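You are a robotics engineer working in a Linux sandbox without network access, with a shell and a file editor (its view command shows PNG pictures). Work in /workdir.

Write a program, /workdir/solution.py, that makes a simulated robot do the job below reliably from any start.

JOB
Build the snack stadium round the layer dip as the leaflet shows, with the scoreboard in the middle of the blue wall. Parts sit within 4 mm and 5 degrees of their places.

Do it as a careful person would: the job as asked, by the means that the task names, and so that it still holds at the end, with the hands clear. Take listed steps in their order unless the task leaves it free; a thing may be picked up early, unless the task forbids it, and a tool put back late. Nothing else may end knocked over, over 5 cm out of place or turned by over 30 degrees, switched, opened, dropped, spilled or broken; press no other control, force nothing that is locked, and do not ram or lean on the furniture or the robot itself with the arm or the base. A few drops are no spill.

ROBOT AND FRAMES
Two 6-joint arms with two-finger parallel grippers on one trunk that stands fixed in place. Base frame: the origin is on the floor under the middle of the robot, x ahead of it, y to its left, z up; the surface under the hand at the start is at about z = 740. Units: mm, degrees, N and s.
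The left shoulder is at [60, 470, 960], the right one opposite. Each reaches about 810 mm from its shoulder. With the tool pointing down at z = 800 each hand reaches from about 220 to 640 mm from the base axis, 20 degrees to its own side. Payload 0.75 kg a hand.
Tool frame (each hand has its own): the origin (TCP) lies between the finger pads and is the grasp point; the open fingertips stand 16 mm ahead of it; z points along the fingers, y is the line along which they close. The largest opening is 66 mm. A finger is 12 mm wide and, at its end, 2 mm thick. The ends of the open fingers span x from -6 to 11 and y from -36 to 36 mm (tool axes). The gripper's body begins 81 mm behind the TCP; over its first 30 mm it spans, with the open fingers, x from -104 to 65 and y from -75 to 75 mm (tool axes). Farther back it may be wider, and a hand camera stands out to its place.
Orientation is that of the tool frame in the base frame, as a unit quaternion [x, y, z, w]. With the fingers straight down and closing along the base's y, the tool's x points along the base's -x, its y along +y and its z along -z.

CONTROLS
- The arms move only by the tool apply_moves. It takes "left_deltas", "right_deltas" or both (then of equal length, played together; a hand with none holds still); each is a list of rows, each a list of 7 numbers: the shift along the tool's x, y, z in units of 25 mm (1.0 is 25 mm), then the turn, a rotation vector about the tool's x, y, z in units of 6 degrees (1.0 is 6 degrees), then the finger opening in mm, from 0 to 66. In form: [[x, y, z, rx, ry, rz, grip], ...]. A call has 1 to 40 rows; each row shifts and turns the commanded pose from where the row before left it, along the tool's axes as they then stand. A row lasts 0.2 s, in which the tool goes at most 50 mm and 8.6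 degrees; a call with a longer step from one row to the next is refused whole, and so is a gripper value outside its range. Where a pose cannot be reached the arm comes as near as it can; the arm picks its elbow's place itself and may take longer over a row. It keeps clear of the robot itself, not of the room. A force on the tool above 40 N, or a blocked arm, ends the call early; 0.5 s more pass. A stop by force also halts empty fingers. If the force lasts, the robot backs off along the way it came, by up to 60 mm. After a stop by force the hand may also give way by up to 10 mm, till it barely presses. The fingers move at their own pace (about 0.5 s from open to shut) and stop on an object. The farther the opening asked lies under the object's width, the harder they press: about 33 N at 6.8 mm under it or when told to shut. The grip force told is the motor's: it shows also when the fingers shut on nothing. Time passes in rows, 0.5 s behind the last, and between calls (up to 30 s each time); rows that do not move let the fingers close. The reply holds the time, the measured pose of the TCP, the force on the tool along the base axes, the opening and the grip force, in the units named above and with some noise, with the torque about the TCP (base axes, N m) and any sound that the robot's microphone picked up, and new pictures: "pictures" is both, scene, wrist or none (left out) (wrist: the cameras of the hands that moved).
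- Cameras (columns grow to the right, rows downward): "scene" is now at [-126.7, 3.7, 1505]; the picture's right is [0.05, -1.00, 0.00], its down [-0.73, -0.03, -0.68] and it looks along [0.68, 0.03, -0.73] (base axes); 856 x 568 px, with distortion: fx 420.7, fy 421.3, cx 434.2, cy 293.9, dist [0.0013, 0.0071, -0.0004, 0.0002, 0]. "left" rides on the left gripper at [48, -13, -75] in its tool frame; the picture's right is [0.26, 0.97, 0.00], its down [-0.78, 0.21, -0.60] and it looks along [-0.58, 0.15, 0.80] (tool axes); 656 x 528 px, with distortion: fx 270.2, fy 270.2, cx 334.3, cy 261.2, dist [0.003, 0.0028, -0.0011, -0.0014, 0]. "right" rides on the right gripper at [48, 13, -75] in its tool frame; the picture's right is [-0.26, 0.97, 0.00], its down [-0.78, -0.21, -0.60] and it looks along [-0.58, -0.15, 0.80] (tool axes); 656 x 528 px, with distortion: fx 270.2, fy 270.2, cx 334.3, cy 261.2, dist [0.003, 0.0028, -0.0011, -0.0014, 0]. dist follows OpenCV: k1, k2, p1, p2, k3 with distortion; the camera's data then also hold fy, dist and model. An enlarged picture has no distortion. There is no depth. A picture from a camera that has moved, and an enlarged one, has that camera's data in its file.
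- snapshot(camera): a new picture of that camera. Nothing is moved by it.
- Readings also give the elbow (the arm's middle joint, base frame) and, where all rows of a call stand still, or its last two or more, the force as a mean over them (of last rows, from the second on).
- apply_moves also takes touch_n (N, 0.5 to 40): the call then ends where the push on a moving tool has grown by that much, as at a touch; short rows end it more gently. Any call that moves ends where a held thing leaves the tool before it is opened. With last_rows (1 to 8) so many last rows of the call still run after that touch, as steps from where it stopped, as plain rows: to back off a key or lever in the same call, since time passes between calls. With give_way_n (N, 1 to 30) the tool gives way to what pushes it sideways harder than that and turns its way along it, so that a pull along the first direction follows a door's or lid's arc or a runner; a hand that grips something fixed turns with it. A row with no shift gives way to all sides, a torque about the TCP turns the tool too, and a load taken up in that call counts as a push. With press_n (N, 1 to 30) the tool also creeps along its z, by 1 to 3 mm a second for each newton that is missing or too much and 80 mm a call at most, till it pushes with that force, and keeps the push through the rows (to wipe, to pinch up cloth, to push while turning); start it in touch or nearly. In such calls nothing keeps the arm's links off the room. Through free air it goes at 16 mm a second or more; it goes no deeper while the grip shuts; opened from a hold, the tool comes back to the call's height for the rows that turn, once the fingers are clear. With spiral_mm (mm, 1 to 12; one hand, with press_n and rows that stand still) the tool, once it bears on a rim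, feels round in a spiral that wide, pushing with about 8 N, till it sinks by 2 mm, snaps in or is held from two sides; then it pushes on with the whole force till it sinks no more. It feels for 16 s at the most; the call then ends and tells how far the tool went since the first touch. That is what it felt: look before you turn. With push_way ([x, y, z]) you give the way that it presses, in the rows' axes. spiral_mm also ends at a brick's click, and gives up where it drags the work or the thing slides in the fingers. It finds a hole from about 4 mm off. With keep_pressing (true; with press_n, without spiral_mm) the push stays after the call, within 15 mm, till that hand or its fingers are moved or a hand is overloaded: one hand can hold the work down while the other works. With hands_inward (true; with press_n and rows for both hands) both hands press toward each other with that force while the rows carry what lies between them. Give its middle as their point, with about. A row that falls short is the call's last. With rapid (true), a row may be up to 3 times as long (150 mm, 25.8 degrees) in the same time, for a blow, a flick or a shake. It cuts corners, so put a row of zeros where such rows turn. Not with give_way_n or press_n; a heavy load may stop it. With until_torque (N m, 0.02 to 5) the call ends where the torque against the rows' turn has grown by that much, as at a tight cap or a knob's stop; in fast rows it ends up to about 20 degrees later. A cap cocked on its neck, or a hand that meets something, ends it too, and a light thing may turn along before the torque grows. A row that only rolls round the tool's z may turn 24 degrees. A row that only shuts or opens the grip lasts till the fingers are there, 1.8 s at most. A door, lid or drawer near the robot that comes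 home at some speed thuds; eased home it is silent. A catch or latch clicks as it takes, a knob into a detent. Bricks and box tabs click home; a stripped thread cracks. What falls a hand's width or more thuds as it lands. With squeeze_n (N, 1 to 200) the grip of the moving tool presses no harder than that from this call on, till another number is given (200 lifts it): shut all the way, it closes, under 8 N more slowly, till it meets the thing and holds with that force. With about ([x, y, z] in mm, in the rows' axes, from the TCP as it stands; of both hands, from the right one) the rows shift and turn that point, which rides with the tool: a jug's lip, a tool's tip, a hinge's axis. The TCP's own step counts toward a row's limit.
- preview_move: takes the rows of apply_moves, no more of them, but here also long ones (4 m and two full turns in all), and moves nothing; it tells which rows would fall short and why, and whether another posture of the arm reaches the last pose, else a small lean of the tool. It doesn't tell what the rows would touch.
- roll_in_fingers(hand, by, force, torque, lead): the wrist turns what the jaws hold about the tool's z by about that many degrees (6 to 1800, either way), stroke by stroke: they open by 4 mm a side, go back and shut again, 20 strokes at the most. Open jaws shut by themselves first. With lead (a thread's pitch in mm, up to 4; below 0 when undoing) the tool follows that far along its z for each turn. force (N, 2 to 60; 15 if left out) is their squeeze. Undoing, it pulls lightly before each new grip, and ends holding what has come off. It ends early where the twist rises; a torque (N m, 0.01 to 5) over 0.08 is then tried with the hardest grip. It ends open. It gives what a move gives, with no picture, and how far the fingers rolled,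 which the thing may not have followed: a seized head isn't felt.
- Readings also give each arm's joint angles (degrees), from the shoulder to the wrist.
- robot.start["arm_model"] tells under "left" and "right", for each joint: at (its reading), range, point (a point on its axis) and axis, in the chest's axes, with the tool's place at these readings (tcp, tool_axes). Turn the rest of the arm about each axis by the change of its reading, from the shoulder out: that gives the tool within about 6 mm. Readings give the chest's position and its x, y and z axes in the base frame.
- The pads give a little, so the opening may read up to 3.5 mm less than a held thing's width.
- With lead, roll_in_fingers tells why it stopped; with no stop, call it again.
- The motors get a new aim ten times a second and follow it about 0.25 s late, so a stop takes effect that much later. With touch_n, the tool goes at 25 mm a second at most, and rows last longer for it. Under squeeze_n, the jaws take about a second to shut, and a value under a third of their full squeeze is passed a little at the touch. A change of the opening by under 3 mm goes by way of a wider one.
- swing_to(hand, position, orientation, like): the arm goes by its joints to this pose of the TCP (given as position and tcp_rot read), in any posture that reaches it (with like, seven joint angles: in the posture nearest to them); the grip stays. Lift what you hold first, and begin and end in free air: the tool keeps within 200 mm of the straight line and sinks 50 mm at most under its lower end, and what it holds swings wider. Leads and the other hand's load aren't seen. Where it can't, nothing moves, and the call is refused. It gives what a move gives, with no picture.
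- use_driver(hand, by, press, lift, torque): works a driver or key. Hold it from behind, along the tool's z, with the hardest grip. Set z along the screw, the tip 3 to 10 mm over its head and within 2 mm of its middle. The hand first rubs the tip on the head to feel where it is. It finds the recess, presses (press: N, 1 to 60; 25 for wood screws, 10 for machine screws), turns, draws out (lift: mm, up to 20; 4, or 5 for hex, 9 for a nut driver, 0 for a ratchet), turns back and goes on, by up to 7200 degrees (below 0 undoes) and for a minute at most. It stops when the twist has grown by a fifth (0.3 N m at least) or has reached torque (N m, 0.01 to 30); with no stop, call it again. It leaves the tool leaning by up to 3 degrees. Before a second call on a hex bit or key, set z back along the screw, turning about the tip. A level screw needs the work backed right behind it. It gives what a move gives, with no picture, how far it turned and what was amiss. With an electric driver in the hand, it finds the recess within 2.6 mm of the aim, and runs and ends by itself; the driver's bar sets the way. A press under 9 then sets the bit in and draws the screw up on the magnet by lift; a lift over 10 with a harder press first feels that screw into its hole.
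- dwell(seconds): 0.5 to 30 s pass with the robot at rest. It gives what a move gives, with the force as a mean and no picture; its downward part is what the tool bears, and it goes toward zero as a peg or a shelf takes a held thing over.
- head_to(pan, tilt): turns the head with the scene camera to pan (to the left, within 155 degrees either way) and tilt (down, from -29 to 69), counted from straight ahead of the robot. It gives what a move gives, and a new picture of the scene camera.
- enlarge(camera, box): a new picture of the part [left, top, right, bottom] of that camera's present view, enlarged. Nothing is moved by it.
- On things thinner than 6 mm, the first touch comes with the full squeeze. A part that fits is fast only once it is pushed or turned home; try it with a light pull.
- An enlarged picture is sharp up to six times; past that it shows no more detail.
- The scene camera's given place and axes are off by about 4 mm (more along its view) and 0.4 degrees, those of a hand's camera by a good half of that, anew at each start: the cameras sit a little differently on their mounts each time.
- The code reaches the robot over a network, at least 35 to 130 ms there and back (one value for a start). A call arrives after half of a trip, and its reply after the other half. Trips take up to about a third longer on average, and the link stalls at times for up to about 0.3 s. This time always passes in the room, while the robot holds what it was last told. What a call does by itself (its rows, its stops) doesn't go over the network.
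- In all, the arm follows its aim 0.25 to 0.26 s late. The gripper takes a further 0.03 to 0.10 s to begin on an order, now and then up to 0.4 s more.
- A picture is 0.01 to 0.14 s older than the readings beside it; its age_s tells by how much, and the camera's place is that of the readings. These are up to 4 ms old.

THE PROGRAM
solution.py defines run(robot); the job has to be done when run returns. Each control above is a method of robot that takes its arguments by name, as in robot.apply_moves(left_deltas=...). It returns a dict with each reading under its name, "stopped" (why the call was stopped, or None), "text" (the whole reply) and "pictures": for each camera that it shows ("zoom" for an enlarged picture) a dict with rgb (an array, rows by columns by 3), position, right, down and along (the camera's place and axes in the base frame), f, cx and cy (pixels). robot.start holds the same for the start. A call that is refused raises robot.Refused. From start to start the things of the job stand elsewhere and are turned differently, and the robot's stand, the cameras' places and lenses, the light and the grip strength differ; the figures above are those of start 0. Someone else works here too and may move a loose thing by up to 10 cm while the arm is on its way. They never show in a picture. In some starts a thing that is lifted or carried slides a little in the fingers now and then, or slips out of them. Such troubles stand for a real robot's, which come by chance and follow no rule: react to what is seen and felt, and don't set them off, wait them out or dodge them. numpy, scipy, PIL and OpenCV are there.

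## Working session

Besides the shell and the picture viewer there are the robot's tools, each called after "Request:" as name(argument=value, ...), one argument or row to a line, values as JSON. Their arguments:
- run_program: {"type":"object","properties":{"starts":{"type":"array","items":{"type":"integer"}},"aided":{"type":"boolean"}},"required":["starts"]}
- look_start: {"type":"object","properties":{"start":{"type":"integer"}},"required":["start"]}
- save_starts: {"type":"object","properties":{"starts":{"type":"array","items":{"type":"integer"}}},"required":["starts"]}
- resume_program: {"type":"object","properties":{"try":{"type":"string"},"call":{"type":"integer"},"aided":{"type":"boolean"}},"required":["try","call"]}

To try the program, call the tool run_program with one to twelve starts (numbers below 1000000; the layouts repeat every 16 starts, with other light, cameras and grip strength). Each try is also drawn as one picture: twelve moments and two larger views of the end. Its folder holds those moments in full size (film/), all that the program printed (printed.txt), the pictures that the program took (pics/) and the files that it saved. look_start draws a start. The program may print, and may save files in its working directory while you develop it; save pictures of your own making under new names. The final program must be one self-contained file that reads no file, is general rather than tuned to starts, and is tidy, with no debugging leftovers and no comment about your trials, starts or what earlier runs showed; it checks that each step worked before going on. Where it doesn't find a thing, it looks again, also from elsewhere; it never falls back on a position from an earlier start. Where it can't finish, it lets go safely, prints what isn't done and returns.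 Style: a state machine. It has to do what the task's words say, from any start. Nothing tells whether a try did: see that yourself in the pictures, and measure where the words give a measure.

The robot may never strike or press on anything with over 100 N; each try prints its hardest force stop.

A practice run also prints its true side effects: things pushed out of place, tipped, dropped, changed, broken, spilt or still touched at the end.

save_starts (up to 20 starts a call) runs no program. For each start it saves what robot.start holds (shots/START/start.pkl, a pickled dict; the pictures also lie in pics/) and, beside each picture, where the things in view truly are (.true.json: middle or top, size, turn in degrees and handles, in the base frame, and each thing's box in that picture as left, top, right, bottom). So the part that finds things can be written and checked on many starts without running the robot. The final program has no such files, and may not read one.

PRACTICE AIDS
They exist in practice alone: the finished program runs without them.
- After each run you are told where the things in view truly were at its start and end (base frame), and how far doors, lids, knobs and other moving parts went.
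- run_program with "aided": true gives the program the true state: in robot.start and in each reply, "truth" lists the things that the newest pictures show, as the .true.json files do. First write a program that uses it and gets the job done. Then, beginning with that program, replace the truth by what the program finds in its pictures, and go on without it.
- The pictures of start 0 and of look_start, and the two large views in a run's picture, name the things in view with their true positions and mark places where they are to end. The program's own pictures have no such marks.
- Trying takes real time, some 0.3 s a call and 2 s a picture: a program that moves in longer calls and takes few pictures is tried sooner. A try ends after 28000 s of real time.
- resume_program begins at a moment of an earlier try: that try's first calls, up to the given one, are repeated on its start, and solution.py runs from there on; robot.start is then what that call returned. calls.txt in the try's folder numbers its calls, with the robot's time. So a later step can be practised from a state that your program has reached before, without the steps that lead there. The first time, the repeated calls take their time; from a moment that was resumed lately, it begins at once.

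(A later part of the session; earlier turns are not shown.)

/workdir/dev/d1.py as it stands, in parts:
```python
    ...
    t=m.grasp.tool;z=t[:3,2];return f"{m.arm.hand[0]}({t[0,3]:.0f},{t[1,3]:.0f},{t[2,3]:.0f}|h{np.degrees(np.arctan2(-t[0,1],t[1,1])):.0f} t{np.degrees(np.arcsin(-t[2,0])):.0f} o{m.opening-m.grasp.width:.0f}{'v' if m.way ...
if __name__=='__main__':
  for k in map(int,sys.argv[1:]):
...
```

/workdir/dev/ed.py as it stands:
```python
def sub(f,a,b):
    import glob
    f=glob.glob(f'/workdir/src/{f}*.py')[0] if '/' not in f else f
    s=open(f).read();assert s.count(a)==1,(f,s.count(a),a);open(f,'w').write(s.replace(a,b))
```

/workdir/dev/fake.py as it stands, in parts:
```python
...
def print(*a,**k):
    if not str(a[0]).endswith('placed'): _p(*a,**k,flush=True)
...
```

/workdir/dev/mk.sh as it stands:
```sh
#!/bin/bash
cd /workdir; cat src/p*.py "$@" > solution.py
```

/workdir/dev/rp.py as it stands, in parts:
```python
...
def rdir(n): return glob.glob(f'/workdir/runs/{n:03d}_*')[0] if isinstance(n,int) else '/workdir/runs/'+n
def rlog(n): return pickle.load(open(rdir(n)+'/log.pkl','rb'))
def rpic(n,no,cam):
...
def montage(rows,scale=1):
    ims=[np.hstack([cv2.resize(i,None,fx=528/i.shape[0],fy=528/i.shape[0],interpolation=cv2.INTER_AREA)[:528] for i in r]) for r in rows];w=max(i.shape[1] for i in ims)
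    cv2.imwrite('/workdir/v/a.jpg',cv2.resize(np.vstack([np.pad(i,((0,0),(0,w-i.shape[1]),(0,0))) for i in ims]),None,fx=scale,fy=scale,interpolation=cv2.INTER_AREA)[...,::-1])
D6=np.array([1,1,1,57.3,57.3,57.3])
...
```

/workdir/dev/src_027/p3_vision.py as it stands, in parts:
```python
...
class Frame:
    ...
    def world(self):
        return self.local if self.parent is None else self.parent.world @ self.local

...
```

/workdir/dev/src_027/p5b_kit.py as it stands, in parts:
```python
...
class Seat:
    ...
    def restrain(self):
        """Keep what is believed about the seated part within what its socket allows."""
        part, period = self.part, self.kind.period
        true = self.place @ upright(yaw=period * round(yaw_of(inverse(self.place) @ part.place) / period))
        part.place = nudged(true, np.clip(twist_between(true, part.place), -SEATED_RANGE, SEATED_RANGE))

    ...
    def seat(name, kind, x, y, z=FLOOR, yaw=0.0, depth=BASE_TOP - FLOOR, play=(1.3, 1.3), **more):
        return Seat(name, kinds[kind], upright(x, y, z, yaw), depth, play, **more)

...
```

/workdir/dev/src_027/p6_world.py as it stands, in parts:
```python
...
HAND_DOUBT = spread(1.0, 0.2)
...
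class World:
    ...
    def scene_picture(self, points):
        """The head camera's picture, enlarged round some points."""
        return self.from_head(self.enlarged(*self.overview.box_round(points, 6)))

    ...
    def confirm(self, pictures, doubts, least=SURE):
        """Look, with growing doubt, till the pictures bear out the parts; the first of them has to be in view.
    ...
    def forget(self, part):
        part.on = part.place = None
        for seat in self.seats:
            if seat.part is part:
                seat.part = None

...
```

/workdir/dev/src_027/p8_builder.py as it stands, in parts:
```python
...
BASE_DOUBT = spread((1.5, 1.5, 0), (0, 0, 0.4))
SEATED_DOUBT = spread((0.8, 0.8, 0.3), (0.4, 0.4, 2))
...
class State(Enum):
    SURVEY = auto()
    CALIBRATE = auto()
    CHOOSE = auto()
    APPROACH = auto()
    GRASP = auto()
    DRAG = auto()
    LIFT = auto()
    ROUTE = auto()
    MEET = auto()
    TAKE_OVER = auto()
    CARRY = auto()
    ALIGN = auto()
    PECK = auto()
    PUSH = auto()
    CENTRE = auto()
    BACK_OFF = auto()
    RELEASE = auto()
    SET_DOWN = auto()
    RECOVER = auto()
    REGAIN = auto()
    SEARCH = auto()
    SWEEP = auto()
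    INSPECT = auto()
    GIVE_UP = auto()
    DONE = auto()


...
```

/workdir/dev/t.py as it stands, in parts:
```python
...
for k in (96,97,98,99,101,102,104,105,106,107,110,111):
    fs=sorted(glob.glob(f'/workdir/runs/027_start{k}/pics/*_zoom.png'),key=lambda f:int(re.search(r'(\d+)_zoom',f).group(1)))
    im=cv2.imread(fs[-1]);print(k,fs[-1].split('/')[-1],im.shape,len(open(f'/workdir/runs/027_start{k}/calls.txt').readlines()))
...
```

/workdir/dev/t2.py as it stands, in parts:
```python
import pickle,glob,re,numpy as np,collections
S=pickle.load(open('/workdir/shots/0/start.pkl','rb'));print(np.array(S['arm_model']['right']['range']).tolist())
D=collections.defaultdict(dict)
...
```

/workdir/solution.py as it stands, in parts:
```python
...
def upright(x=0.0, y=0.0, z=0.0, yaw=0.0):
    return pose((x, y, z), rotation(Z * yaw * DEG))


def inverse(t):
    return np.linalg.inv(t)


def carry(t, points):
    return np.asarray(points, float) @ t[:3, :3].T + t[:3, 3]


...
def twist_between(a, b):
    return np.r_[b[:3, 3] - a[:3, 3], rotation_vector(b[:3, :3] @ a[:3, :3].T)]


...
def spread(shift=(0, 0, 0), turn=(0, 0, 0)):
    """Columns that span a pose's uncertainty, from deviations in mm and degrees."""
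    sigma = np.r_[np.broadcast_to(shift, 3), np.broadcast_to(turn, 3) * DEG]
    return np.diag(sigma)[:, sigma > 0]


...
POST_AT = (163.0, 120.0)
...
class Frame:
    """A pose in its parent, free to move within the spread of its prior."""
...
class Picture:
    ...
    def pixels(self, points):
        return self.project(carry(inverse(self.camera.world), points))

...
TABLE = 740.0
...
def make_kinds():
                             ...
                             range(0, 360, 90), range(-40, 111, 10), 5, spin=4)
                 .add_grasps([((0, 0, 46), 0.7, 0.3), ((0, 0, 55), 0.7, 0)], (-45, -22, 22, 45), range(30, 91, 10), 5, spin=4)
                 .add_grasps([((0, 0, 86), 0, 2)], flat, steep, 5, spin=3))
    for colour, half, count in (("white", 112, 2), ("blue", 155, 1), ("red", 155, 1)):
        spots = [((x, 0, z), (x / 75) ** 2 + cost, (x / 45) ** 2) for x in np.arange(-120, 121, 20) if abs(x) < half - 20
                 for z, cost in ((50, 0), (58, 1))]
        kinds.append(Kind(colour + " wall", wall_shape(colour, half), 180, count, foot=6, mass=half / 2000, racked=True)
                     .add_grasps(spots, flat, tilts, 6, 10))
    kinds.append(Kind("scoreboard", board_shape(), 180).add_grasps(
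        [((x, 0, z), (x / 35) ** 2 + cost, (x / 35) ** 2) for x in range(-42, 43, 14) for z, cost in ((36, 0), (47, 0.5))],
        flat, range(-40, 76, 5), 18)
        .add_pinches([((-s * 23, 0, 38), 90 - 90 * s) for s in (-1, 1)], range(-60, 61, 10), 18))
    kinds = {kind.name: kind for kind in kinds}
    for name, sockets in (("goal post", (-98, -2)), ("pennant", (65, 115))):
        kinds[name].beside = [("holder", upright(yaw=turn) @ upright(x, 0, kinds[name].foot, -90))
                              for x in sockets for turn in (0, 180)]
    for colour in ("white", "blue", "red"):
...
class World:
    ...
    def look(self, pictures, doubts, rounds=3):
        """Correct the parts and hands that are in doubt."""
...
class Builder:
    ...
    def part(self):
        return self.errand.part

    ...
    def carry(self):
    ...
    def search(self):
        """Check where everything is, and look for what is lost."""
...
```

View /workdir/v/ends.jpg

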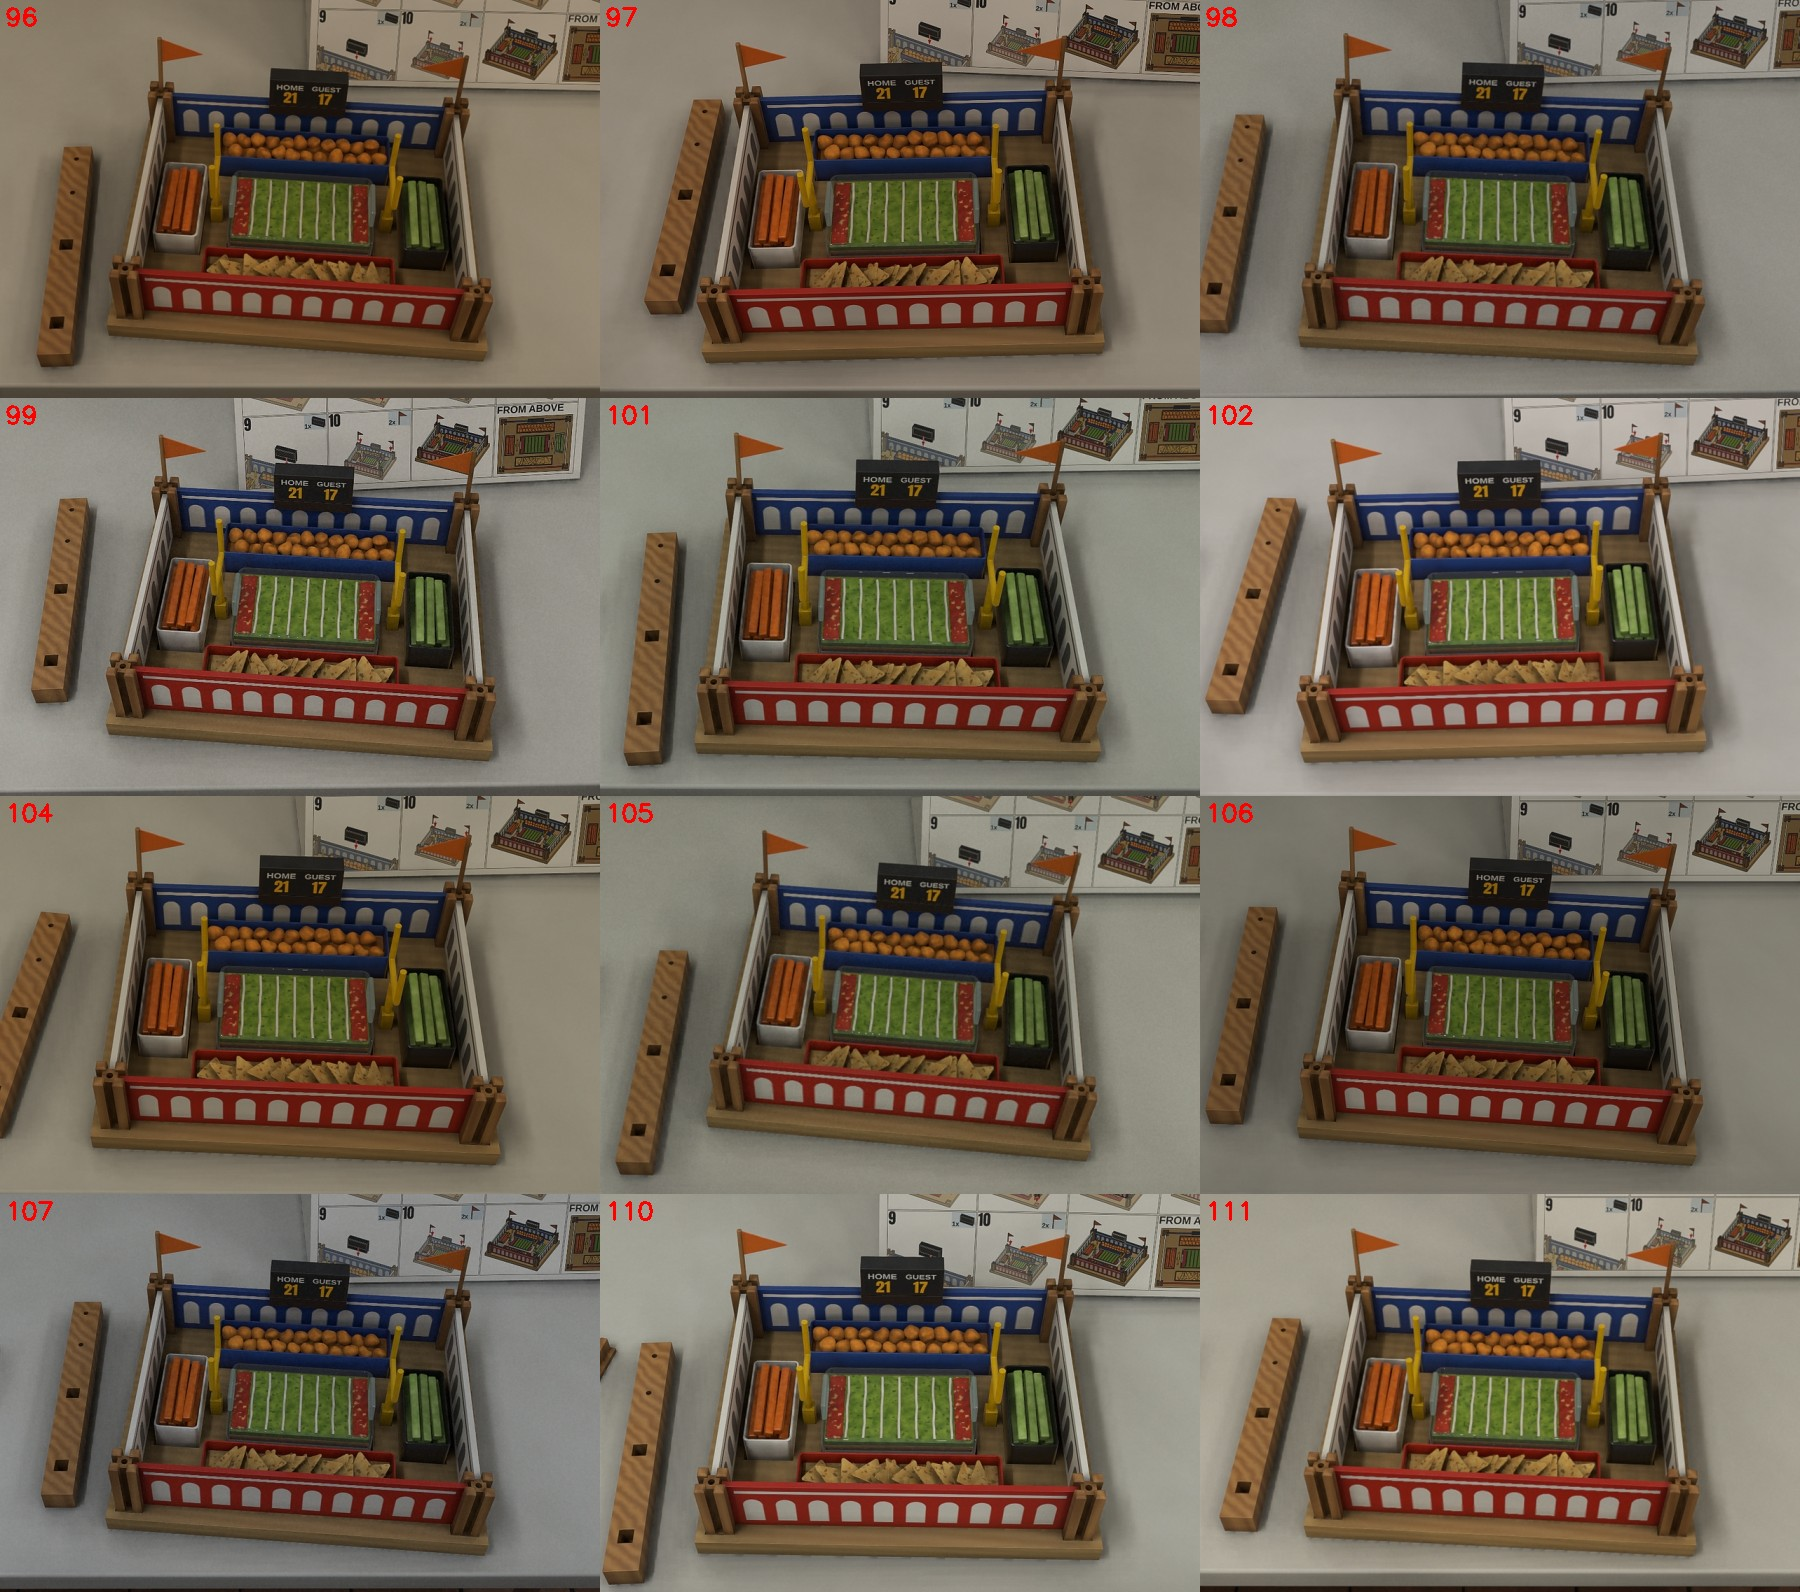

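```bash
cd /workdir/dev; export OMP_NUM_THREADS=1; cat d1.py | head -12 | cut -c1-160; cat > ms.py <<'EOF'
import sys,glob,re,json,pickle,numpy as np,cv2
sys.path.insert(0,'/workdir');from solution import *
from PIL import Image
np.set_printoptions(precision=1,suppress=True,linewidth=200)
BASE={96:(448,-65,-94.4),97:(438,49,-88.6),98:(446,-79,-93.7),99:(449,-34,-95.3),101:(437,-58,-91),102:(445,32,-88.2),104:(445,-60,-92.5),105:(465,-73,-96),106:(451,-81,-94.8),107:(442,-68,-94.8),110:(426,-12,-91.1),111:(484,-15,-93.3)}
class Rob: start=pickle.load(open('/workdir/shots/0/start.pkl','rb'))
def zooms(d): return sorted(glob.glob(d+'/pics/*_zoom.json'),key=lambda f:int(re.search(r'(\d+)_zoom',f).group(1)))
def load(f): return dict(json.load(open(f)),rgb=np.array(Image.open(f[:-4]+'png').convert('RGB')))
def built(d,f,b):
    W=World(Rob);sc=sorted(glob.glob(d+'/pics/*_scene.json'))[-1];white=Picture(load(sc)).white
    P=Picture(load(f),white);W.base.place=upright(b[0],b[1],TABLE,b[2]);used=[]
    for s in W.seats:
        p=next(p for p in W.parts if p.kind is s.kind and p not in used);used.append(p);p.on,p.place,s.part=W.base,s.place.copy(),p
    P.camera=Frame(P.told,spread(4,0.4));big=[s.part for s in W.seats if 'wall' in s.name or 'corner' in s.name]
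    W.look([P],{W.base:spread(.01,.001),**{p:spread((.6,.6,.05),(.3,.3,.3)) for p in big}},rounds=5);P.camera=Frame(P.camera.world)
    return W,P
def err(s): return twist_between(np.eye(4),inverse(s.place)@s.part.place)*[1,1,1,57.3,57.3,57.3]
def front(W,P):
    xs,zs=np.meshgrid(np.arange(-170,170,.4),np.arange(125,35,-.4));pts=np.stack([xs,np.full_like(xs,POST_AT[1]-6),zs],-1)
    px=P.pixels(carry(W.base.world,pts.reshape(-1,3))).reshape(*xs.shape,2).astype(np.float32)
    im=cv2.remap(P.rgb,px[...,0],px[...,1],cv2.INTER_CUBIC)[...,::-1];im=np.clip(im*1.7,0,255).astype(np.uint8).copy()
    for x in(-35,0,35): im[::3,int((x+170)/.4)]=(0,255,0)
    return im
if __name__=='__main__':
  ims=[]
  for k,b in BASE.items():
    d=f'/workdir/runs/027_start{k}';Z_=zooms(d);last=json.load(open(Z_[-1]))
    same=[f for f in Z_[-150:] if abs(json.load(open(f))['f']-last['f'])<45 and abs(json.load(open(f))['cx']-last['cx'])<15 and abs(json.load(open(f))['cy']-last['cy'])<15]
    for f in same:
        W,P=built(d,f,b);out=[]
        for s in W.seats:
            if s.name=='scoreboard' or 'pennant' in s.name or 'goal' in s.name:
                sh=W.look([P],{s.part:spread((3,.8,.8) if s.slides else (.7,.7,1.5),(1,1,1) if s.slides else (1,1,4))})[s.part]
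                e=err(s);out.append(f'{s.name} {e} {sh.share:.2f}' if s.slides else f'{np.linalg.norm(e[:3]):.1f}mm/{np.linalg.norm(e[3:]):.1f}')
        print(k,f.split('/')[-1][:4],' '.join(out))
        im=front(W,P);cv2.putText(im,f'{k} {f.split("/")[-1][:4]}',(5,25),0,.8,(0,0,255),2);ims.append(im)
  ims+=[ims[0]*0]*(len(ims)%2);cv2.imwrite('/workdir/v/a.jpg',np.vstack([np.hstack(ims[i:i+2]) for i in range(0,len(ims),2)]),[1,90])
EOF
grep -n "def board_shape" -A8 ../solution.py; python3 ms.py
```

```text
from c2 import *
def loaded(k):
    d=tiles_of(k);W=World(Still(d))
    for q,pl in zip(W.parts,pickle.load(open(f'/workdir/dev/places{k}.pkl','rb'))): q.place=pl
    return W
def say(m):
    if m.arm is None: return 'NONE'
    t=m.grasp.tool;z=t[:3,2];return f"{m.arm.hand[0]}({t[0,3]:.0f},{t[1,3]:.0f},{t[2,3]:.0f}|h{np.degrees(np.arctan2(-t[0,1],t[1,1])):.0f} t{np.degrees(np.arcsi
if __name__=='__main__':
  for k in map(int,sys.argv[1:]):
    W=loaded(k);print('start',k,W.base.world[:2,3])
    for seat in W.seats:
311:def board_shape():
312-    return Shape("black", [box(42, 9, (0, 51))], [box(50, 4, (-1, 14))], step=1.5)
313-
314-
315-def pennant_shape():
316-    shape = Shape("walnut", step=1.5)
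317-    shape.add_rod((0, 0, 0), (0, 0, 95), 2.43)
318-    shape.add_ring(95, 2.43)
319-    shape.add_ring(0, 2.43, face=-1)
96 1205 0.8mm/0.6 1.1mm/0.3 scoreboard [ 0.   0.8  0.2 -1.1  0.1  0.2] 0.90 0.6mm/2.6 0.5mm/2.3
97 1209 1.1mm/0.1 0.8mm/0.8 scoreboard [-0.6  0.7  0.5 -1.2 -0.1  0.4] 0.92 0.7mm/2.5 0.4mm/1.2
98 1184 0.9mm/0.5 0.8mm/0.9 scoreboard [-0.6  1.1  0.5  0.1  0.1  0.2] 0.91 0.2mm/2.3 1.0mm/2.0
99 1161 0.9mm/0.2 1.2mm/0.2 scoreboard [-1.   0.3  0.7  0.4 -0.1  0. ] 0.93 1.4mm/2.1 1.1mm/2.1
101 1434 1.0mm/0.4 0.7mm/0.3 scoreboard [ 3.6  0.6  0.3 -1.4 -0.1 -0.2] 0.92 0.2mm/1.7 0.5mm/1.6
101 1492 1.0mm/0.3 0.8mm/0.3 scoreboard [ 0.4  0.6  0.9  0.4 -0.3 -0.2] 0.93 0.1mm/2.2 0.6mm/1.9
102 1045 0.6mm/0.3 0.6mm/1.2 scoreboard [ 0.2  0.5  0.1  0.2 -0.  -0.2] 0.92 0.6mm/2.2 0.8mm/2.5
104 1427 0.9mm/0.4 0.3mm/0.6 scoreboard [-5.3  0.8  0.8  0.2  0.   0.2] 0.94 0.5mm/1.1 0.3mm/2.2
104 1512 0.8mm/0.4 0.3mm/0.6 scoreboard [ 1.6  0.6  0.5  0.3  0.  -0. ] 0.94 0.9mm/2.1 0.3mm/2.7
105 1179 0.8mm/0.4 0.7mm/1.1 scoreboard [ 1.1  0.2 -0.   0.5  0.1  0.2] 0.93 1.0mm/2.2 1.0mm/1.0
106 1273 0.4mm/0.5 0.9mm/0.2 scoreboard [ 1.7  1.1  0.9  0.3 -0.   0.4] 0.93 0.4mm/1.9 0.2mm/2.4
107 1201 1.0mm/0.2 1.1mm/0.2 scoreboard [ 0.5  0.5  0.6  0.4  0.1 -0.3] 0.94 0.6mm/1.3 0.1mm/2.6
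110 1119 0.7mm/0.1 0.5mm/0.8 scoreboard [ 0.3  0.5  0.6  0.5 -0.1 -0.1] 0.94 0.2mm/2.5 0.6mm/2.2
111 1438 0.8mm/0.4 0.4mm/0.4 scoreboard [-1.2  1.2  0.6 -0.3 -0.1 -0. ] 0.90 0.7mm/1.3 0.1mm/1.7
```

View /workdir/v/a.jpg

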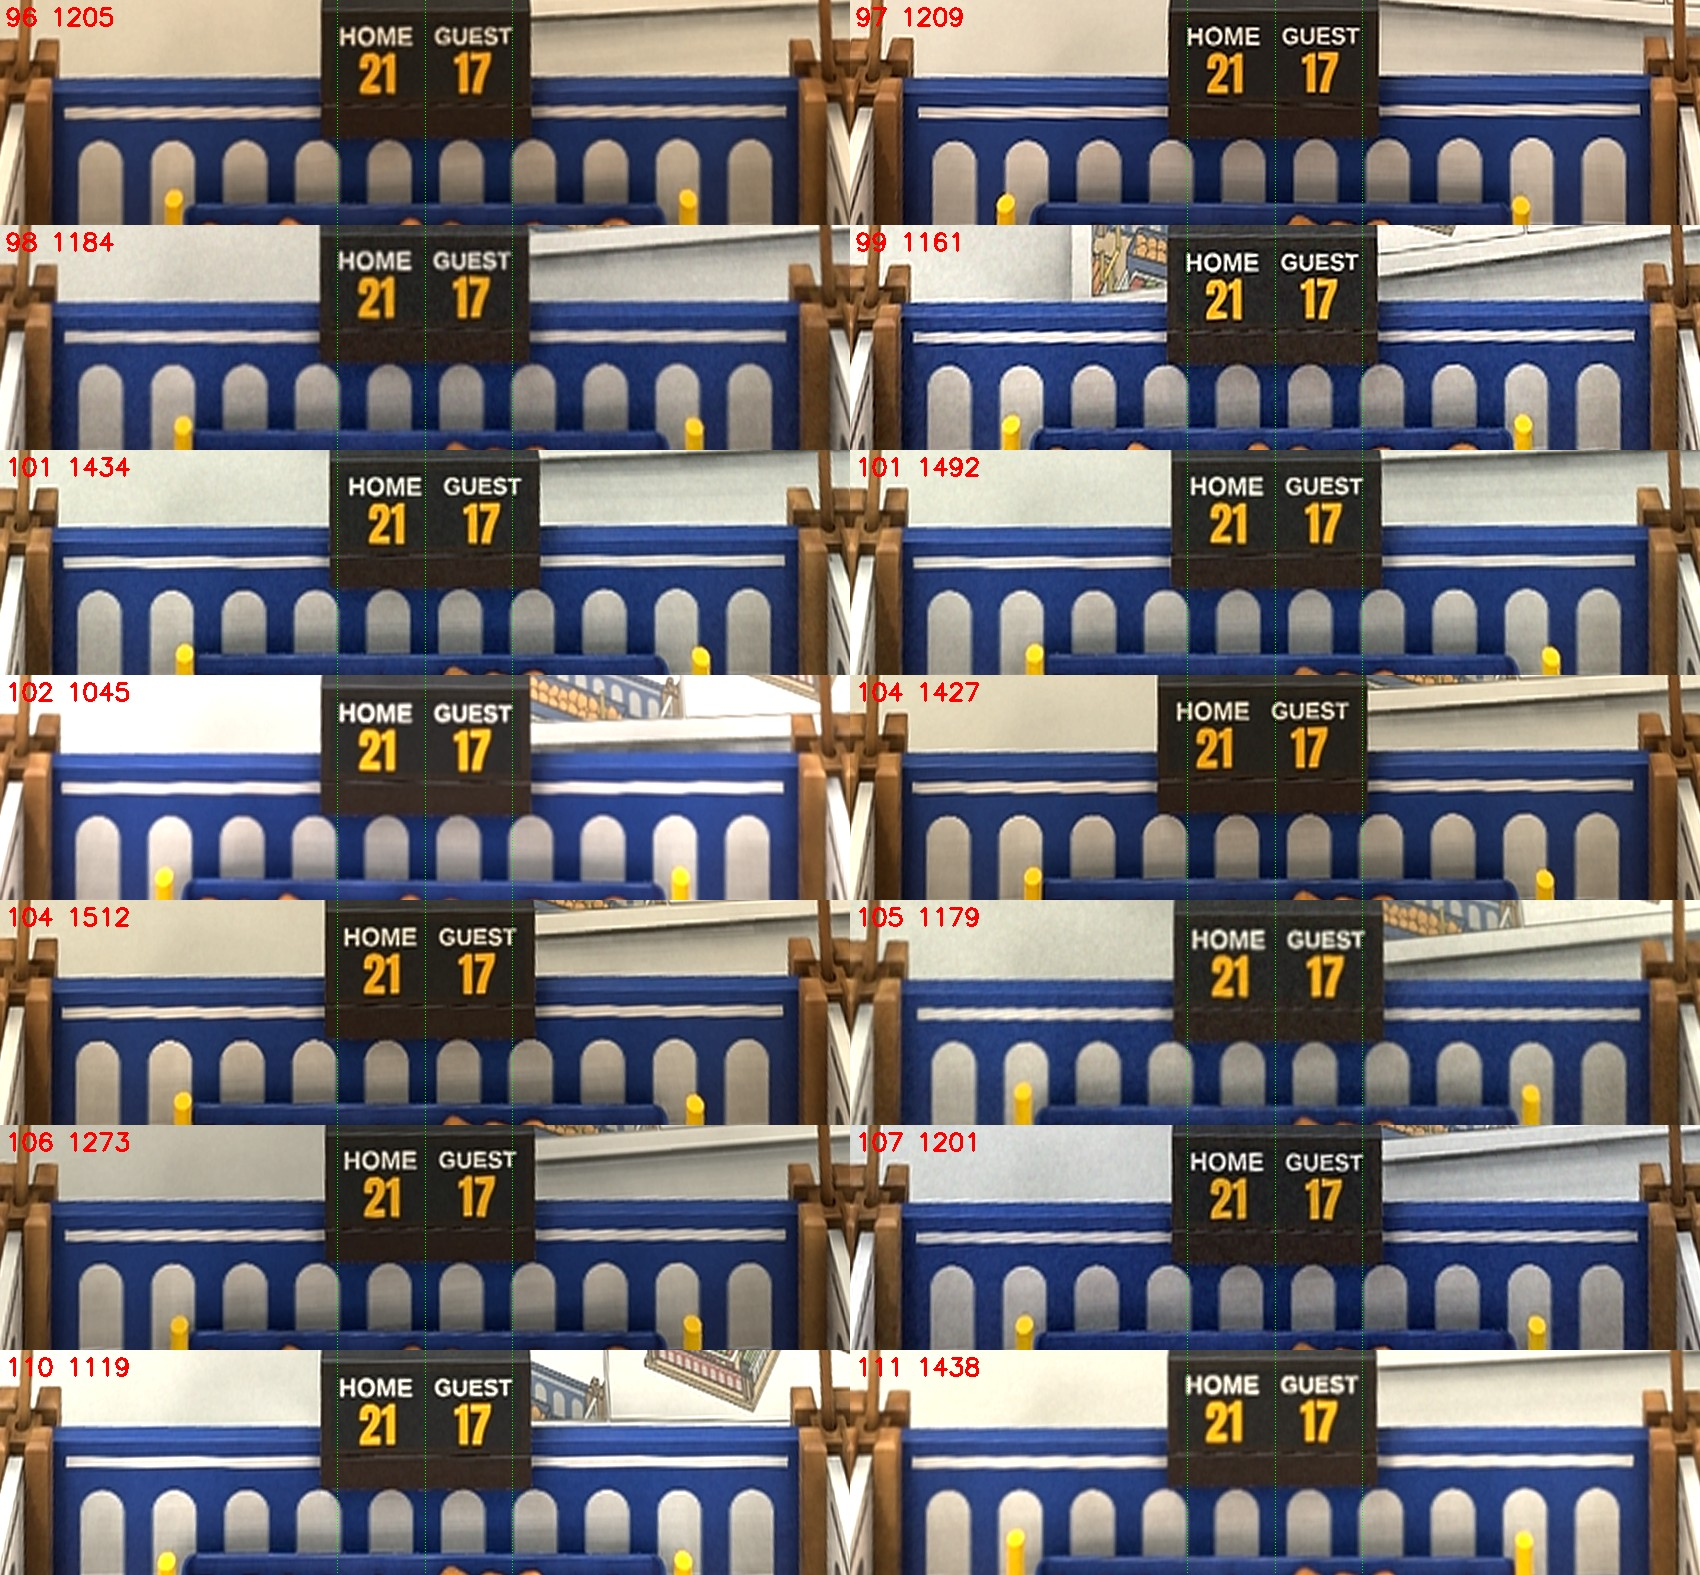

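```bash
cd /workdir/dev; export OMP_NUM_THREADS=1; cat > t.py <<'EOF'
from ms import *
ims=[]
for k,n in ((101,1434),(104,1427)):
    d=f'/workdir/runs/027_start{k}';W,P0=built(d,f'{d}/pics/{n}_zoom.json',BASE[k]);s=[s for s in W.seats if s.slides][0];print(k)
    for f in zooms(d):
        no=int(re.search(r'(\d+)_zoom',f).group(1));j=json.load(open(f))
        if not n-330<no<=n or j['position'][2]<1400: continue
        P=Picture(load(f),P0.white);P.camera=Frame(P0.camera.world)
        px=P.pixels(carry(W.base.world@s.place,s.kind.shape.corners))
        if not ((px>-20)&(px<P.size+20)).all(1).mean()>=.5: continue
        s.part.place=s.place.copy();sh=W.look([P],{s.part:spread((3,.8,2),(1,1,1))})[s.part]
        print(' ',no,err(s)[:3],f'{sh.share:.2f}x{sh.count}',end=';')
    print()
EOF
python3 t.py
```

```text
101
  1107 [-0.1 -0.3 -2.2] 0.06x81;  1113 [-0.1 -0.4 -2.3] 0.06x78;  1116 [ 1.  -0.3 -1.9] 0.13x102;  1121 [-1.  -0.  -0.6] 0.28x107;  1126 [ 0.2 -0.3 -2.1] 0.27x101;  1135 [-3.9 -0.4 -2.4] 0.28x125;  1139 [-1.7 -0.3 -1.7] 0.18x253;  1142 [1.8 0.2 0.6] 0.52x241;  1146 [-0.9  0.8  1.2] 0.52x242;  1150 [-1.1  0.7  1.5] 0.51x242;  1156 [-1.7  0.9 -0. ] 0.50x240;  1166 [-1.   0.4 -2.4] 0.51x253;  1169 [-1.3  0.2 -3.3] 0.43x238;  1173 [-1.6 -0.1 -5. ] 0.43x237;  1176 [0.2 1.4 2. ] 0.50x242;  1179 [ 0.5 -0.3 -4.8] 0.52x237;  1182 [ 0.2  0.  -3.3] 0.51x238;  1185 [ 0.3  0.3 -0.5] 0.44x241;  1191 [1.  0.5 0.9] 0.42x253;  1195 [ 2.4  0.  -3. ] 0.46x238;  1198 [ 2.3  0.3 -2.5] 0.51x239;  1201 [ 2.8  0.6 -1.8] 0.50x239;  1208 [-1.4  0.1 -1. ] 0.43x253;  1211 [-1.6  0.2 -2.4] 0.51x239;  1214 [-1.7 -0.3 -2.1] 0.46x238;  1218 [5.5 1.  2. ] 0.54x242;  1222 [3.7 0.8 0.1] 0.44x242;  1225 [ 4.4 -0.3 -3.2] 0.44x237;  1231 [ 4.1 -0.4 -5.1] 0.53x237;  1234 [ 4.   0.1 -2.9] 0.42x238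;  1240 [1.3 1.1 1.6] 0.51x242;  1244 [-0.1  1.1  1.9] 0.50x242;  1248 [ 1.2 -0.6 -3.5] 0.45x236;  1258 [ 2.   0.6 -3.4] 0.49x239;  1261 [ 2.9  0.7 -1.3] 0.41x240;  1268 [0.5 0.3 1.7] 0.47x241;  1272 [ 1.5 -0.2 -0.1] 0.49x239;  1279 [ 1.8  1.1 -1.2] 0.42x241;  1284 [ 2.1  0.7 -3.6] 0.48x239;  1287 [2.9 0.9 4.4] 0.86x244;  1290 [2.9 1.  1. ] 0.85x242;  1295 [ 3.4  1.1 -0. ] 0.95x241;  1317 [3.5 0.1 1.2] 0.95x163;  1320 [3.5 0.2 1. ] 0.96x163;  1326 [3.4 0.1 1. ] 0.95x166;  1336 [3.4 0.2 1.2] 0.95x166;  1347 [ 3.4 -0.7  2.2] 0.88x166;  1353 [ 3.3 -0.3  1.6] 0.90x166;  1357 [ 3.9 -0.1  1.8] 0.93x165;  1363 [ 3.7 -0.6  2. ] 0.90x168;  1381 [3.7 0.  0.9] 0.96x53;  1386 [3.7 0.2 1. ] 0.83x53;  1390 [-1.2  0.1  1.2] 0.52x78;  1401 [3.7 0.2 1.1] 0.96x54;  1405 [ 3.3 -0.5  1.8] 0.90x196;  1408 [ 3.3 -0.5  1.8] 0.90x187;  1414 [ 3.3 -0.1  1.2] 0.92x187;  1418 [3.5 0.2 0.8] 0.95x187;  1422 [ 3.3 -0.5  1.6] 0.90x193;  1426 [3.4 0.2 0.8] 0.94x192;  1432 [ 3.2 -0.8  2.5] 0.91x193;  1434 [3.6 0.1 1.4] 0.93x241;
104
  1105 [-2.2 -0.   0.1] 0.30x164;  1109 [0.5 0.6 4.1] 0.08x253;  1112 [-0.9  0.6  4.4] 0.09x253;  1122 [-2.8  0.6  4.3] 0.07x253;  1125 [-0.2  0.6  4.1] 0.08x253;  1128 [-0.8  0.6  4.4] 0.08x253;  1131 [0.6 0.3 1.8] 0.04x192;  1134 [-0.1 -0.  -0.2] 0.03x131;  1137 [0.  0.3 2. ] 0.04x140;  1142 [1.4 0.  0.3] 0.05x105;  1163 [-0.7 -0.  -0.1] 0.01x109;  1168 [0.4 0.1 0.7] 0.41x98;  1172 [-1.5 -0.5 -2.9] 0.46x112;  1181 [-2.3  0.2  1.2] 0.15x116;  1185 [-0.9  0.6  4.2] 0.09x253;  1188 [-0.8 -0.  -2.3] 0.34x238;  1191 [-1.   0.9  1.4] 0.33x253;  1196 [-1.3  0.8  3.7] 0.39x253;  1199 [ 0.2 -0.  -3. ] 0.45x253;  1202 [-0.3  1.1  2.3] 0.36x243;  1206 [-3.3  0.6  2. ] 0.38x253;  1212 [-2.8  0.7  3.4] 0.39x243;  1215 [-1.5 -0.5 -4. ] 0.47x253;  1218 [-1.6  0.5 -0.2] 0.40x253;  1221 [-3.6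  0.8  2.1] 0.39x253;  1224 [-4.1  0.8  2.4] 0.40x242;  1227 [-3.2 -0.  -2.7] 0.47x239;  1230 [-2.5  0.5  0.6] 0.39x241;  1235 [-6.6  0.6  0.4] 0.31x253;  1240 [-6.9  1.   3.5] 0.38x253;  1245 [-6.7  0.5  0.6] 0.38x253;  1251 [-4.7  0.   1.6] 0.85x253;  1254 [-5.2  1.7  1.5] 0.81x253;  1259 [-5.5  1.2  0.2] 0.96x253;  1280 [-5.3  0.2  1.1] 0.97x142;  1283 [-5.4  0.2  1. ] 0.97x148;  1296 [-5.5  0.2  1.1] 0.97x148;  1309 [-5.4  0.3  1.1] 0.97x148;  1317 [-5.5  0.2  1.2] 0.97x148;  1335 [-5.5  0.1  0.8] 0.97x148;  1339 [-5.4  0.3  1.1] 0.97x148;  1345 [-5.4  0.2  1. ] 0.97x148;  1389 [-5.6 -0.1  1.6] 0.91x163;  1392 [-5.7  0.3  1.1] 0.98x117;  1399 [-5.7  0.1  1.1] 0.95x116;  1403 [-5.7  0.2  1. ] 0.97x117;  1408 [-5.7  0.3  1.1] 0.97x117;  1415 [-5.6  0.2  1. ] 0.98x123;  1419 [-5.6 -0.2  2.2] 0.93x123;  1425 [-5.5  0.2  1.1] 0.96x126;  1427 [-5.4  0.3  1.3] 0.94x253;
```

```bash
cd /workdir/dev; export OMP_NUM_THREADS=1; cat > t.py <<'EOF'
from rp import *
np.set_printoptions(precision=1,suppress=True,linewidth=220)
for d in sorted(glob.glob('/workdir/runs/02[456]_*')):
    try: L=pickle.load(open(d+'/log.pkl','rb'))
    except Exception: continue
    lk=L['looks'];names=lk[0]['S']['names'];isb=names.index('scoreboard')
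    ks=[i for i,l in enumerate(lk) if l['state'] in('CARRY','ALIGN','PECK','PUSH','BACK_OFF','RELEASE') and l['S']['seats'][isb-1] is not None and l['S']['seats'][isb] is None and len(l['doubts'])==4]
    if not ks or lk[-1]['state']!='INSPECT': continue
    ref=lk[-1]['S']['parts'][0][0]
    print(d[-11:],'base x',np.array([twist_between(np.eye(4),inverse(ref)@lk[i]['S']['parts'][0][0])[0] for i in ks+[ks[-1]+1]]))
EOF
python3 t.py; grep -A400 "ERRAND scoreboard.*->scoreboard" ../runs/026_start79/log.txt | grep "base " | head -8 | cut -c1-260
```

```text
025_start30 base x [-0.7 -0.5 -0.7 -0.7 -0.7 -0.7 -0.7]
025_start33 base x [0.1 0.1 0.  0.1 0.4 0.3 0.2 0.  0. ]
025_start35 base x [0.4 0.3 0.3 0.2 0.2 0.2 0.1]
025_start36 base x [-0.2 -0.2 -0.2 -0.8 -0.2 -0.  -0.5]
025_start37 base x [-0.1  0.1  0.2  0.5  0.3  0.9  0.8 -0.3  0.3  0.5  0.5  0.3]
025_start48 base x [-0.5 -0.6 -0.7 -0.7 -0.7 -0.7 -0.7 -0.7 -0.7 -0.5]
026_start39 base x [ 0.1  0.1  0.  -0.  -0.   0.1  0.1]
026_start44 base x [-0.5 -0.5 -0.7 -0.7 -0.7 -0.7 -0.7 -0.7]
026_start45 base x [-0.2 -0.4 -0.3 -0.4 -0.4 -0.4 -0.5]
026_start52 base x [-0.1 -0.2  0.5  0.4  0.2 -0.1  0.1 -0.3 -0.5]
026_start79 base x [ 0.3  0.5  0.1  0.  -0.1 -0.1 -0.1 -0.1 -0.   0.2  0.  -0.  -0.1 -0.  -0.1 -0.  -0.1  0.1  0.1  0.   0.4 -0.   0.   0.3  0.1 -0.  -0.  -0.1]
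026_start95 base x [ 0.2  0.2 -0.  -0.1 -0.1 -0.1 -0.1  0.1  0.1  0.1  0.  -0.1 -0.1 -0.   0.  -0.  -0.   0.1  0.3  0.  -0.  -0.  -0.1 -0.1  0.1  0.2  0.  -0.  -0.  -0.2 -0.1 -0.1 -0.1]
    L225 x1 0.2s scoreboar 0.94x121/0.94x190 [ 0.4 -1.2  0.1  1.5  0.8  0.8] | base 0.93x23/0.95x15 [-0.2 -0.2  0.   0.   0.   0.4] | blue wall 0.76x50/0.98x260 [-0.1  0.6 -0.5 -0.   0.1 -0.1] | r[-0.9 -0.6 -0.2]w17.9c[0.1 0.  0. ] ERR[ 0.1  1.  84.3  0.1  0.6
    L226 x1 0.1s scoreboar 0.94x121/0.92x194 [ 0.1  0.  -0.1  0.   0.   0.2] | base 0.00x0/0.98x24 [ 0.3  0.4  0.   0.   0.  -0.2] | blue wall 0.60x61/0.92x234 [0.  0.1 0.1 0.  0.2 0.4] | r[ 1.   0.2 -0.5]w17.9c[ 0.  0. -0.] ERR[ 0.5 -0.8 23.5  0.3  0.1 -0.3] 
    L227 x1 0.2s scoreboar 0.94x121/0.94x193 [-0.   0.  -0.  -0.  -0.1  0.1] | base 0.00x0/0.99x28 [-0.3  0.1  0.   0.   0.  -0. ] | blue wall 0.65x59/0.89x223 [-0.   0.  -0.1 -0.   0.2  0.3] | r[-0.2  0.1 -0.3]w17.9c[0. 0. 0.] ERR[ 1.  -1.5 21.  -0.1 -0.2 -0.
    L228 x1 0.2s scoreboar 0.95x121/0.96x193 [-0.2 -0.   0.   0.1 -0.2 -0.1] | base 0.00x0/0.98x22 [ 0.3  0.1  0.   0.   0.  -0. ] | blue wall 0.44x58/0.96x170 [-0.   0.1  0.   0.   0.2  0.2] | r[0.6 0.  0.3]w17.9c[-0.  0. -0.] ERR[ 0.7 -0.6 13.8  0.5 -0.2 -0.
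    L229 x1 0.2s scoreboar 0.94x121/0.96x193 [ 0.1  0.  -0.1  0.   0.   0. ] | base 0.00x0/0.99x26 [-0. -0.  0.  0.  0.  0.] | blue wall 0.55x53/0.91x253 [-0.   0.  -0.   0.1  0.   0. ] | r[ 0.1 -0.1 -0.4]w17.9c[0. 0. 0.] ERR[ 0.8 -2.  23.9 -0.1 -0.4 -0.5] h10
    L230 x1 0.1s scoreboar 0.94x121/0.93x193 [ 0.  -0.  -0.   0.   0.  -0.1] | base 0.00x0/0.99x28 [-0.1 -0.   0.   0.   0.   0. ] | blue wall 0.55x52/0.90x214 [ 0.  -0.   0.1 -0.  -0.   0. ] | r[ 0.1  0.2 -0.4]w17.9c[ 0.1  0.  -0. ] ERR[ 1.2 -2.2 21.5 -0.6 -0
    L231 x1 0.2s scoreboar 0.94x120/0.94x192 [-0.1  0.  -0.  -0.  -0.1  0.1] | base 0.00x0/0.98x24 [0.1 0.  0.  0.  0.  0. ] | blue wall 0.57x55/0.91x226 [-0.   0.  -0.1  0.1  0.   0. ] | r[-0.1 -0.1  0.5]w17.9c[ 0.  0. -0.] ERR[ 1.  -1.4 24.3 -0.7 -0.5 -0.1] 
    L232 x1 0.2s scoreboar 0.94x121/0.88x193 [ 0.   0.   0.1 -0.1  0.   0.2] | base 0.00x0/0.99x28 [-0.1 -0.   0.   0.   0.  -0. ] | blue wall 0.43x56/0.95x166 [ 0.  -0.1  0.1  0.1  0.1  0.1] | r[ 0.1  0.2 -0.7]w17.9c[ 0.  0. -0.] ERR[ 0.6 -1.2 13.7  0.5 -0.1 
```

```bash
cd /workdir/dev; export OMP_NUM_THREADS=1; cat > t.py <<'EOF'
from ms import *
ims=[]
for k,n,lo,hi in ((101,1434,1139,1295),(104,1427,1185,1259)):
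    d=f'/workdir/runs/027_start{k}';W,P0=built(d,f'{d}/pics/{n}_zoom.json',BASE[k]);s=[s for s in W.seats if s.slides][0];print(k);ref=W.base.place.copy();wall=s.hosts[0]
    for t in W.seats[-2:]: W.forget(t.part)
    for f in zooms(d):
        no=int(re.search(r'(\d+)_zoom',f).group(1));j=json.load(open(f))
        if not lo<=no<=hi or j['position'][2]<1400: continue
        P=Picture(load(f),P0.white);P.camera=Frame(P0.camera.world)
        sh=W.look([P],{W.base:BASE_DOUBT,wall.part:SEATED_DOUBT});wall.restrain()
        print(' ',no,twist_between(np.eye(4),inverse(ref)@W.base.place)[:2],f'{sh[W.base].share:.1f}x{sh[W.base].count}',end=';')
    print()
    for no in (hi-5,hi-4,hi-3,hi-2,hi-1,hi):
        for f in glob.glob(f'{d}/pics/{no}_*.png'): im=cv2.imread(f);im=cv2.resize(im,(int(im.shape[1]*360/im.shape[0]),360));cv2.putText(im,f'{k} {no}',(5,25),0,.8,(0,0,255),2);ims.append((k,im))
rows=[np.hstack([i for kk,i in ims if kk==k][-4:]) for k in(101,104)];w=max(r.shape[1] for r in rows)
cv2.imwrite('/workdir/v/a.jpg',np.vstack([np.pad(r,((0,0),(0,w-r.shape[1]),(0,0))) for r in rows]))
EOF
python3 t.py
```

```text
101
  1139 [0.  1.1] 0.0x0;  1142 [0.  1.1] 0.0x0;  1146 [0.  0.9] 0.0x0;  1150 [0.  0.9] 0.0x0;  1156 [0.1 1.2] 1.0x1;  1166 [0. 1.] 0.0x0;  1169 [0.  0.7] 0.0x0;  1173 [0.  0.8] 0.0x0;  1176 [0. 1.] 0.0x0;  1179 [0.  0.8] 0.0x0;  1182 [0.  0.8] 0.0x0;  1185 [0.  0.8] 0.0x0;  1191 [0.  0.8] 0.0x0;  1195 [0.  0.8] 0.0x0;  1198 [-0.   0.8] 0.0x0;  1201 [-0.   0.8] 0.0x0;  1208 [-0.  1.] 0.0x0;  1211 [-0.   0.9] 0.0x0;  1214 [-0.   0.8] 0.0x0;  1218 [-0.  1.] 0.0x0;  1222 [-0.  1.] 0.0x0;  1225 [-0.  1.] 0.0x0;  1231 [0.  1.2] 0.0x0;  1234 [0. 1.] 0.0x0;  1240 [0.  0.9] 0.0x0;  1244 [0.  1.1] 0.0x0;  1248 [0.  0.8] 0.0x0;  1258 [0.  0.9] 0.0x0;  1261 [0.  1.1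] 0.0x0;  1268 [0.  1.1] 0.0x0;  1272 [0.  0.9] 0.0x0;  1279 [0.  0.9] 0.0x0;  1284 [0.  0.9] 0.0x0;  1287 [ 0.  -0.3] 0.9x12;  1290 [ 0.  -0.3] 0.0x0;  1295 [ 0.  -0.4] 0.0x0;
104
  1185 [0.  0.7] 0.0x0;  1188 [0.  0.6] 0.0x0;  1191 [-0.   0.6] 0.0x0;  1196 [-0.   0.6] 0.0x0;  1199 [-0.   0.6] 0.0x0;  1202 [-0.   0.6] 0.0x0;  1206 [-0.   0.6] 0.0x0;  1212 [-0.   0.6] 0.0x0;  1215 [-0.   0.6] 0.0x0;  1218 [-0.   0.6] 0.0x0;  1221 [-0.   0.8] 0.0x0;  1224 [-0.   0.8] 0.0x0;  1227 [-0.   0.7] 0.0x0;  1230 [-0.   0.6] 0.0x0;  1235 [-0.   0.8] 0.0x0;  1240 [-0.   0.9] 0.0x0;  1245 [-0.   0.9] 0.0x0;  1251 [-0.   0.5] 0.0x0;  1254 [-0.   0.9] 0.0x0;  1259 [-0.   0.5] 0.0x0;
```

View /workdir/v/a.jpg

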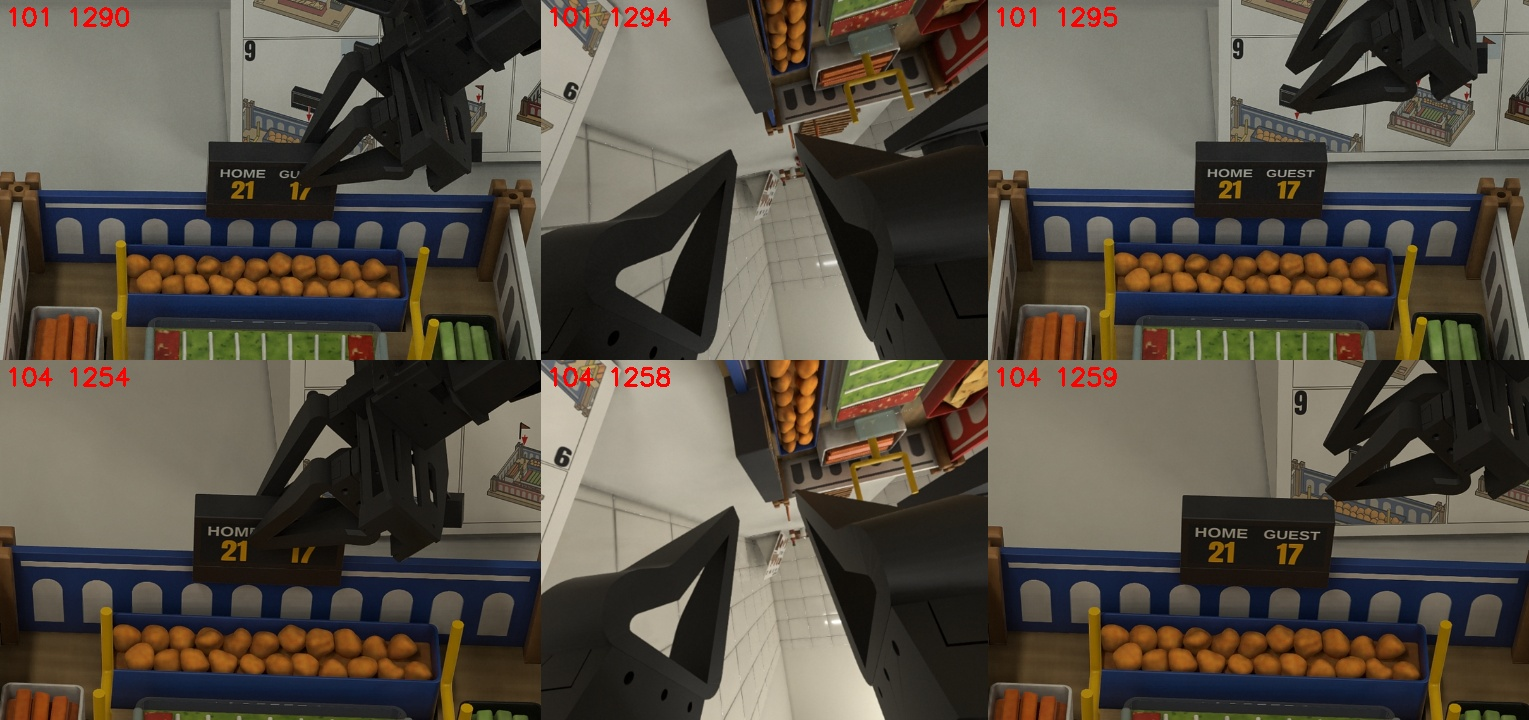

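```bash
cd /workdir/dev; export OMP_NUM_THREADS=1; cat > e.py <<'EOF'
from ed import sub
sub('p8','''        """Look at the part together with what it goes into; closely, if its foot is small."""''',
'''        """Look at the part together with what it goes into; closely, if its foot is small.

        For a part that slides, only the whole base shows where the middle is."""''')
sub('p8','''        world.confirm(pictures, {**doubts, self.arm: HAND_DOUBT})
''','''        if seat.slides:
            pictures.append(world.scene_picture(np.vstack([part.corners, world.base.corners])))
        world.confirm(pictures, {**doubts, self.arm: HAND_DOUBT})
''')
EOF
python3 e.py && ./mk.sh; cat > t.py <<'EOF'
from ms import *
k=111;d=f'/workdir/runs/027_start{k}';Z_=zooms(d);W,P0=built(d,Z_[-1],BASE[k]);ref=W.base.place.copy()
for s in W.seats: W.forget(s.part)
last=None
for f in Z_[::3]:
    no=int(re.search(r'(\d+)_zoom',f).group(1));j=json.load(open(f))
    if j['position'][2]<1400 or no<90 or j['f']>1900: continue
    P=Picture(load(f),P0.white);P.camera=Frame(P0.camera.world);W.base.place=ref.copy()
    sh=W.look([P],{W.base:spread((4,4,0),(0,0,1))},rounds=4)[W.base]
    if sh.count>150 and sh.share>.45: print(no,(W.base.place-ref)[:2,3],end='; ')
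EOF
timeout 200 python3 t.py
```

```text
119 [-1.3  0. ]; 157 [-1.3  0. ]; 169 [-0.6 -0. ]; 224 [-0.6 -0. ]; 263 [-0.6 -0. ]; 302 [-0.7 -0. ]; 565 [-0.7 -0.2]; 709 [-1.1 -0.3]; 712 [-0.5 -0.1]; 
```

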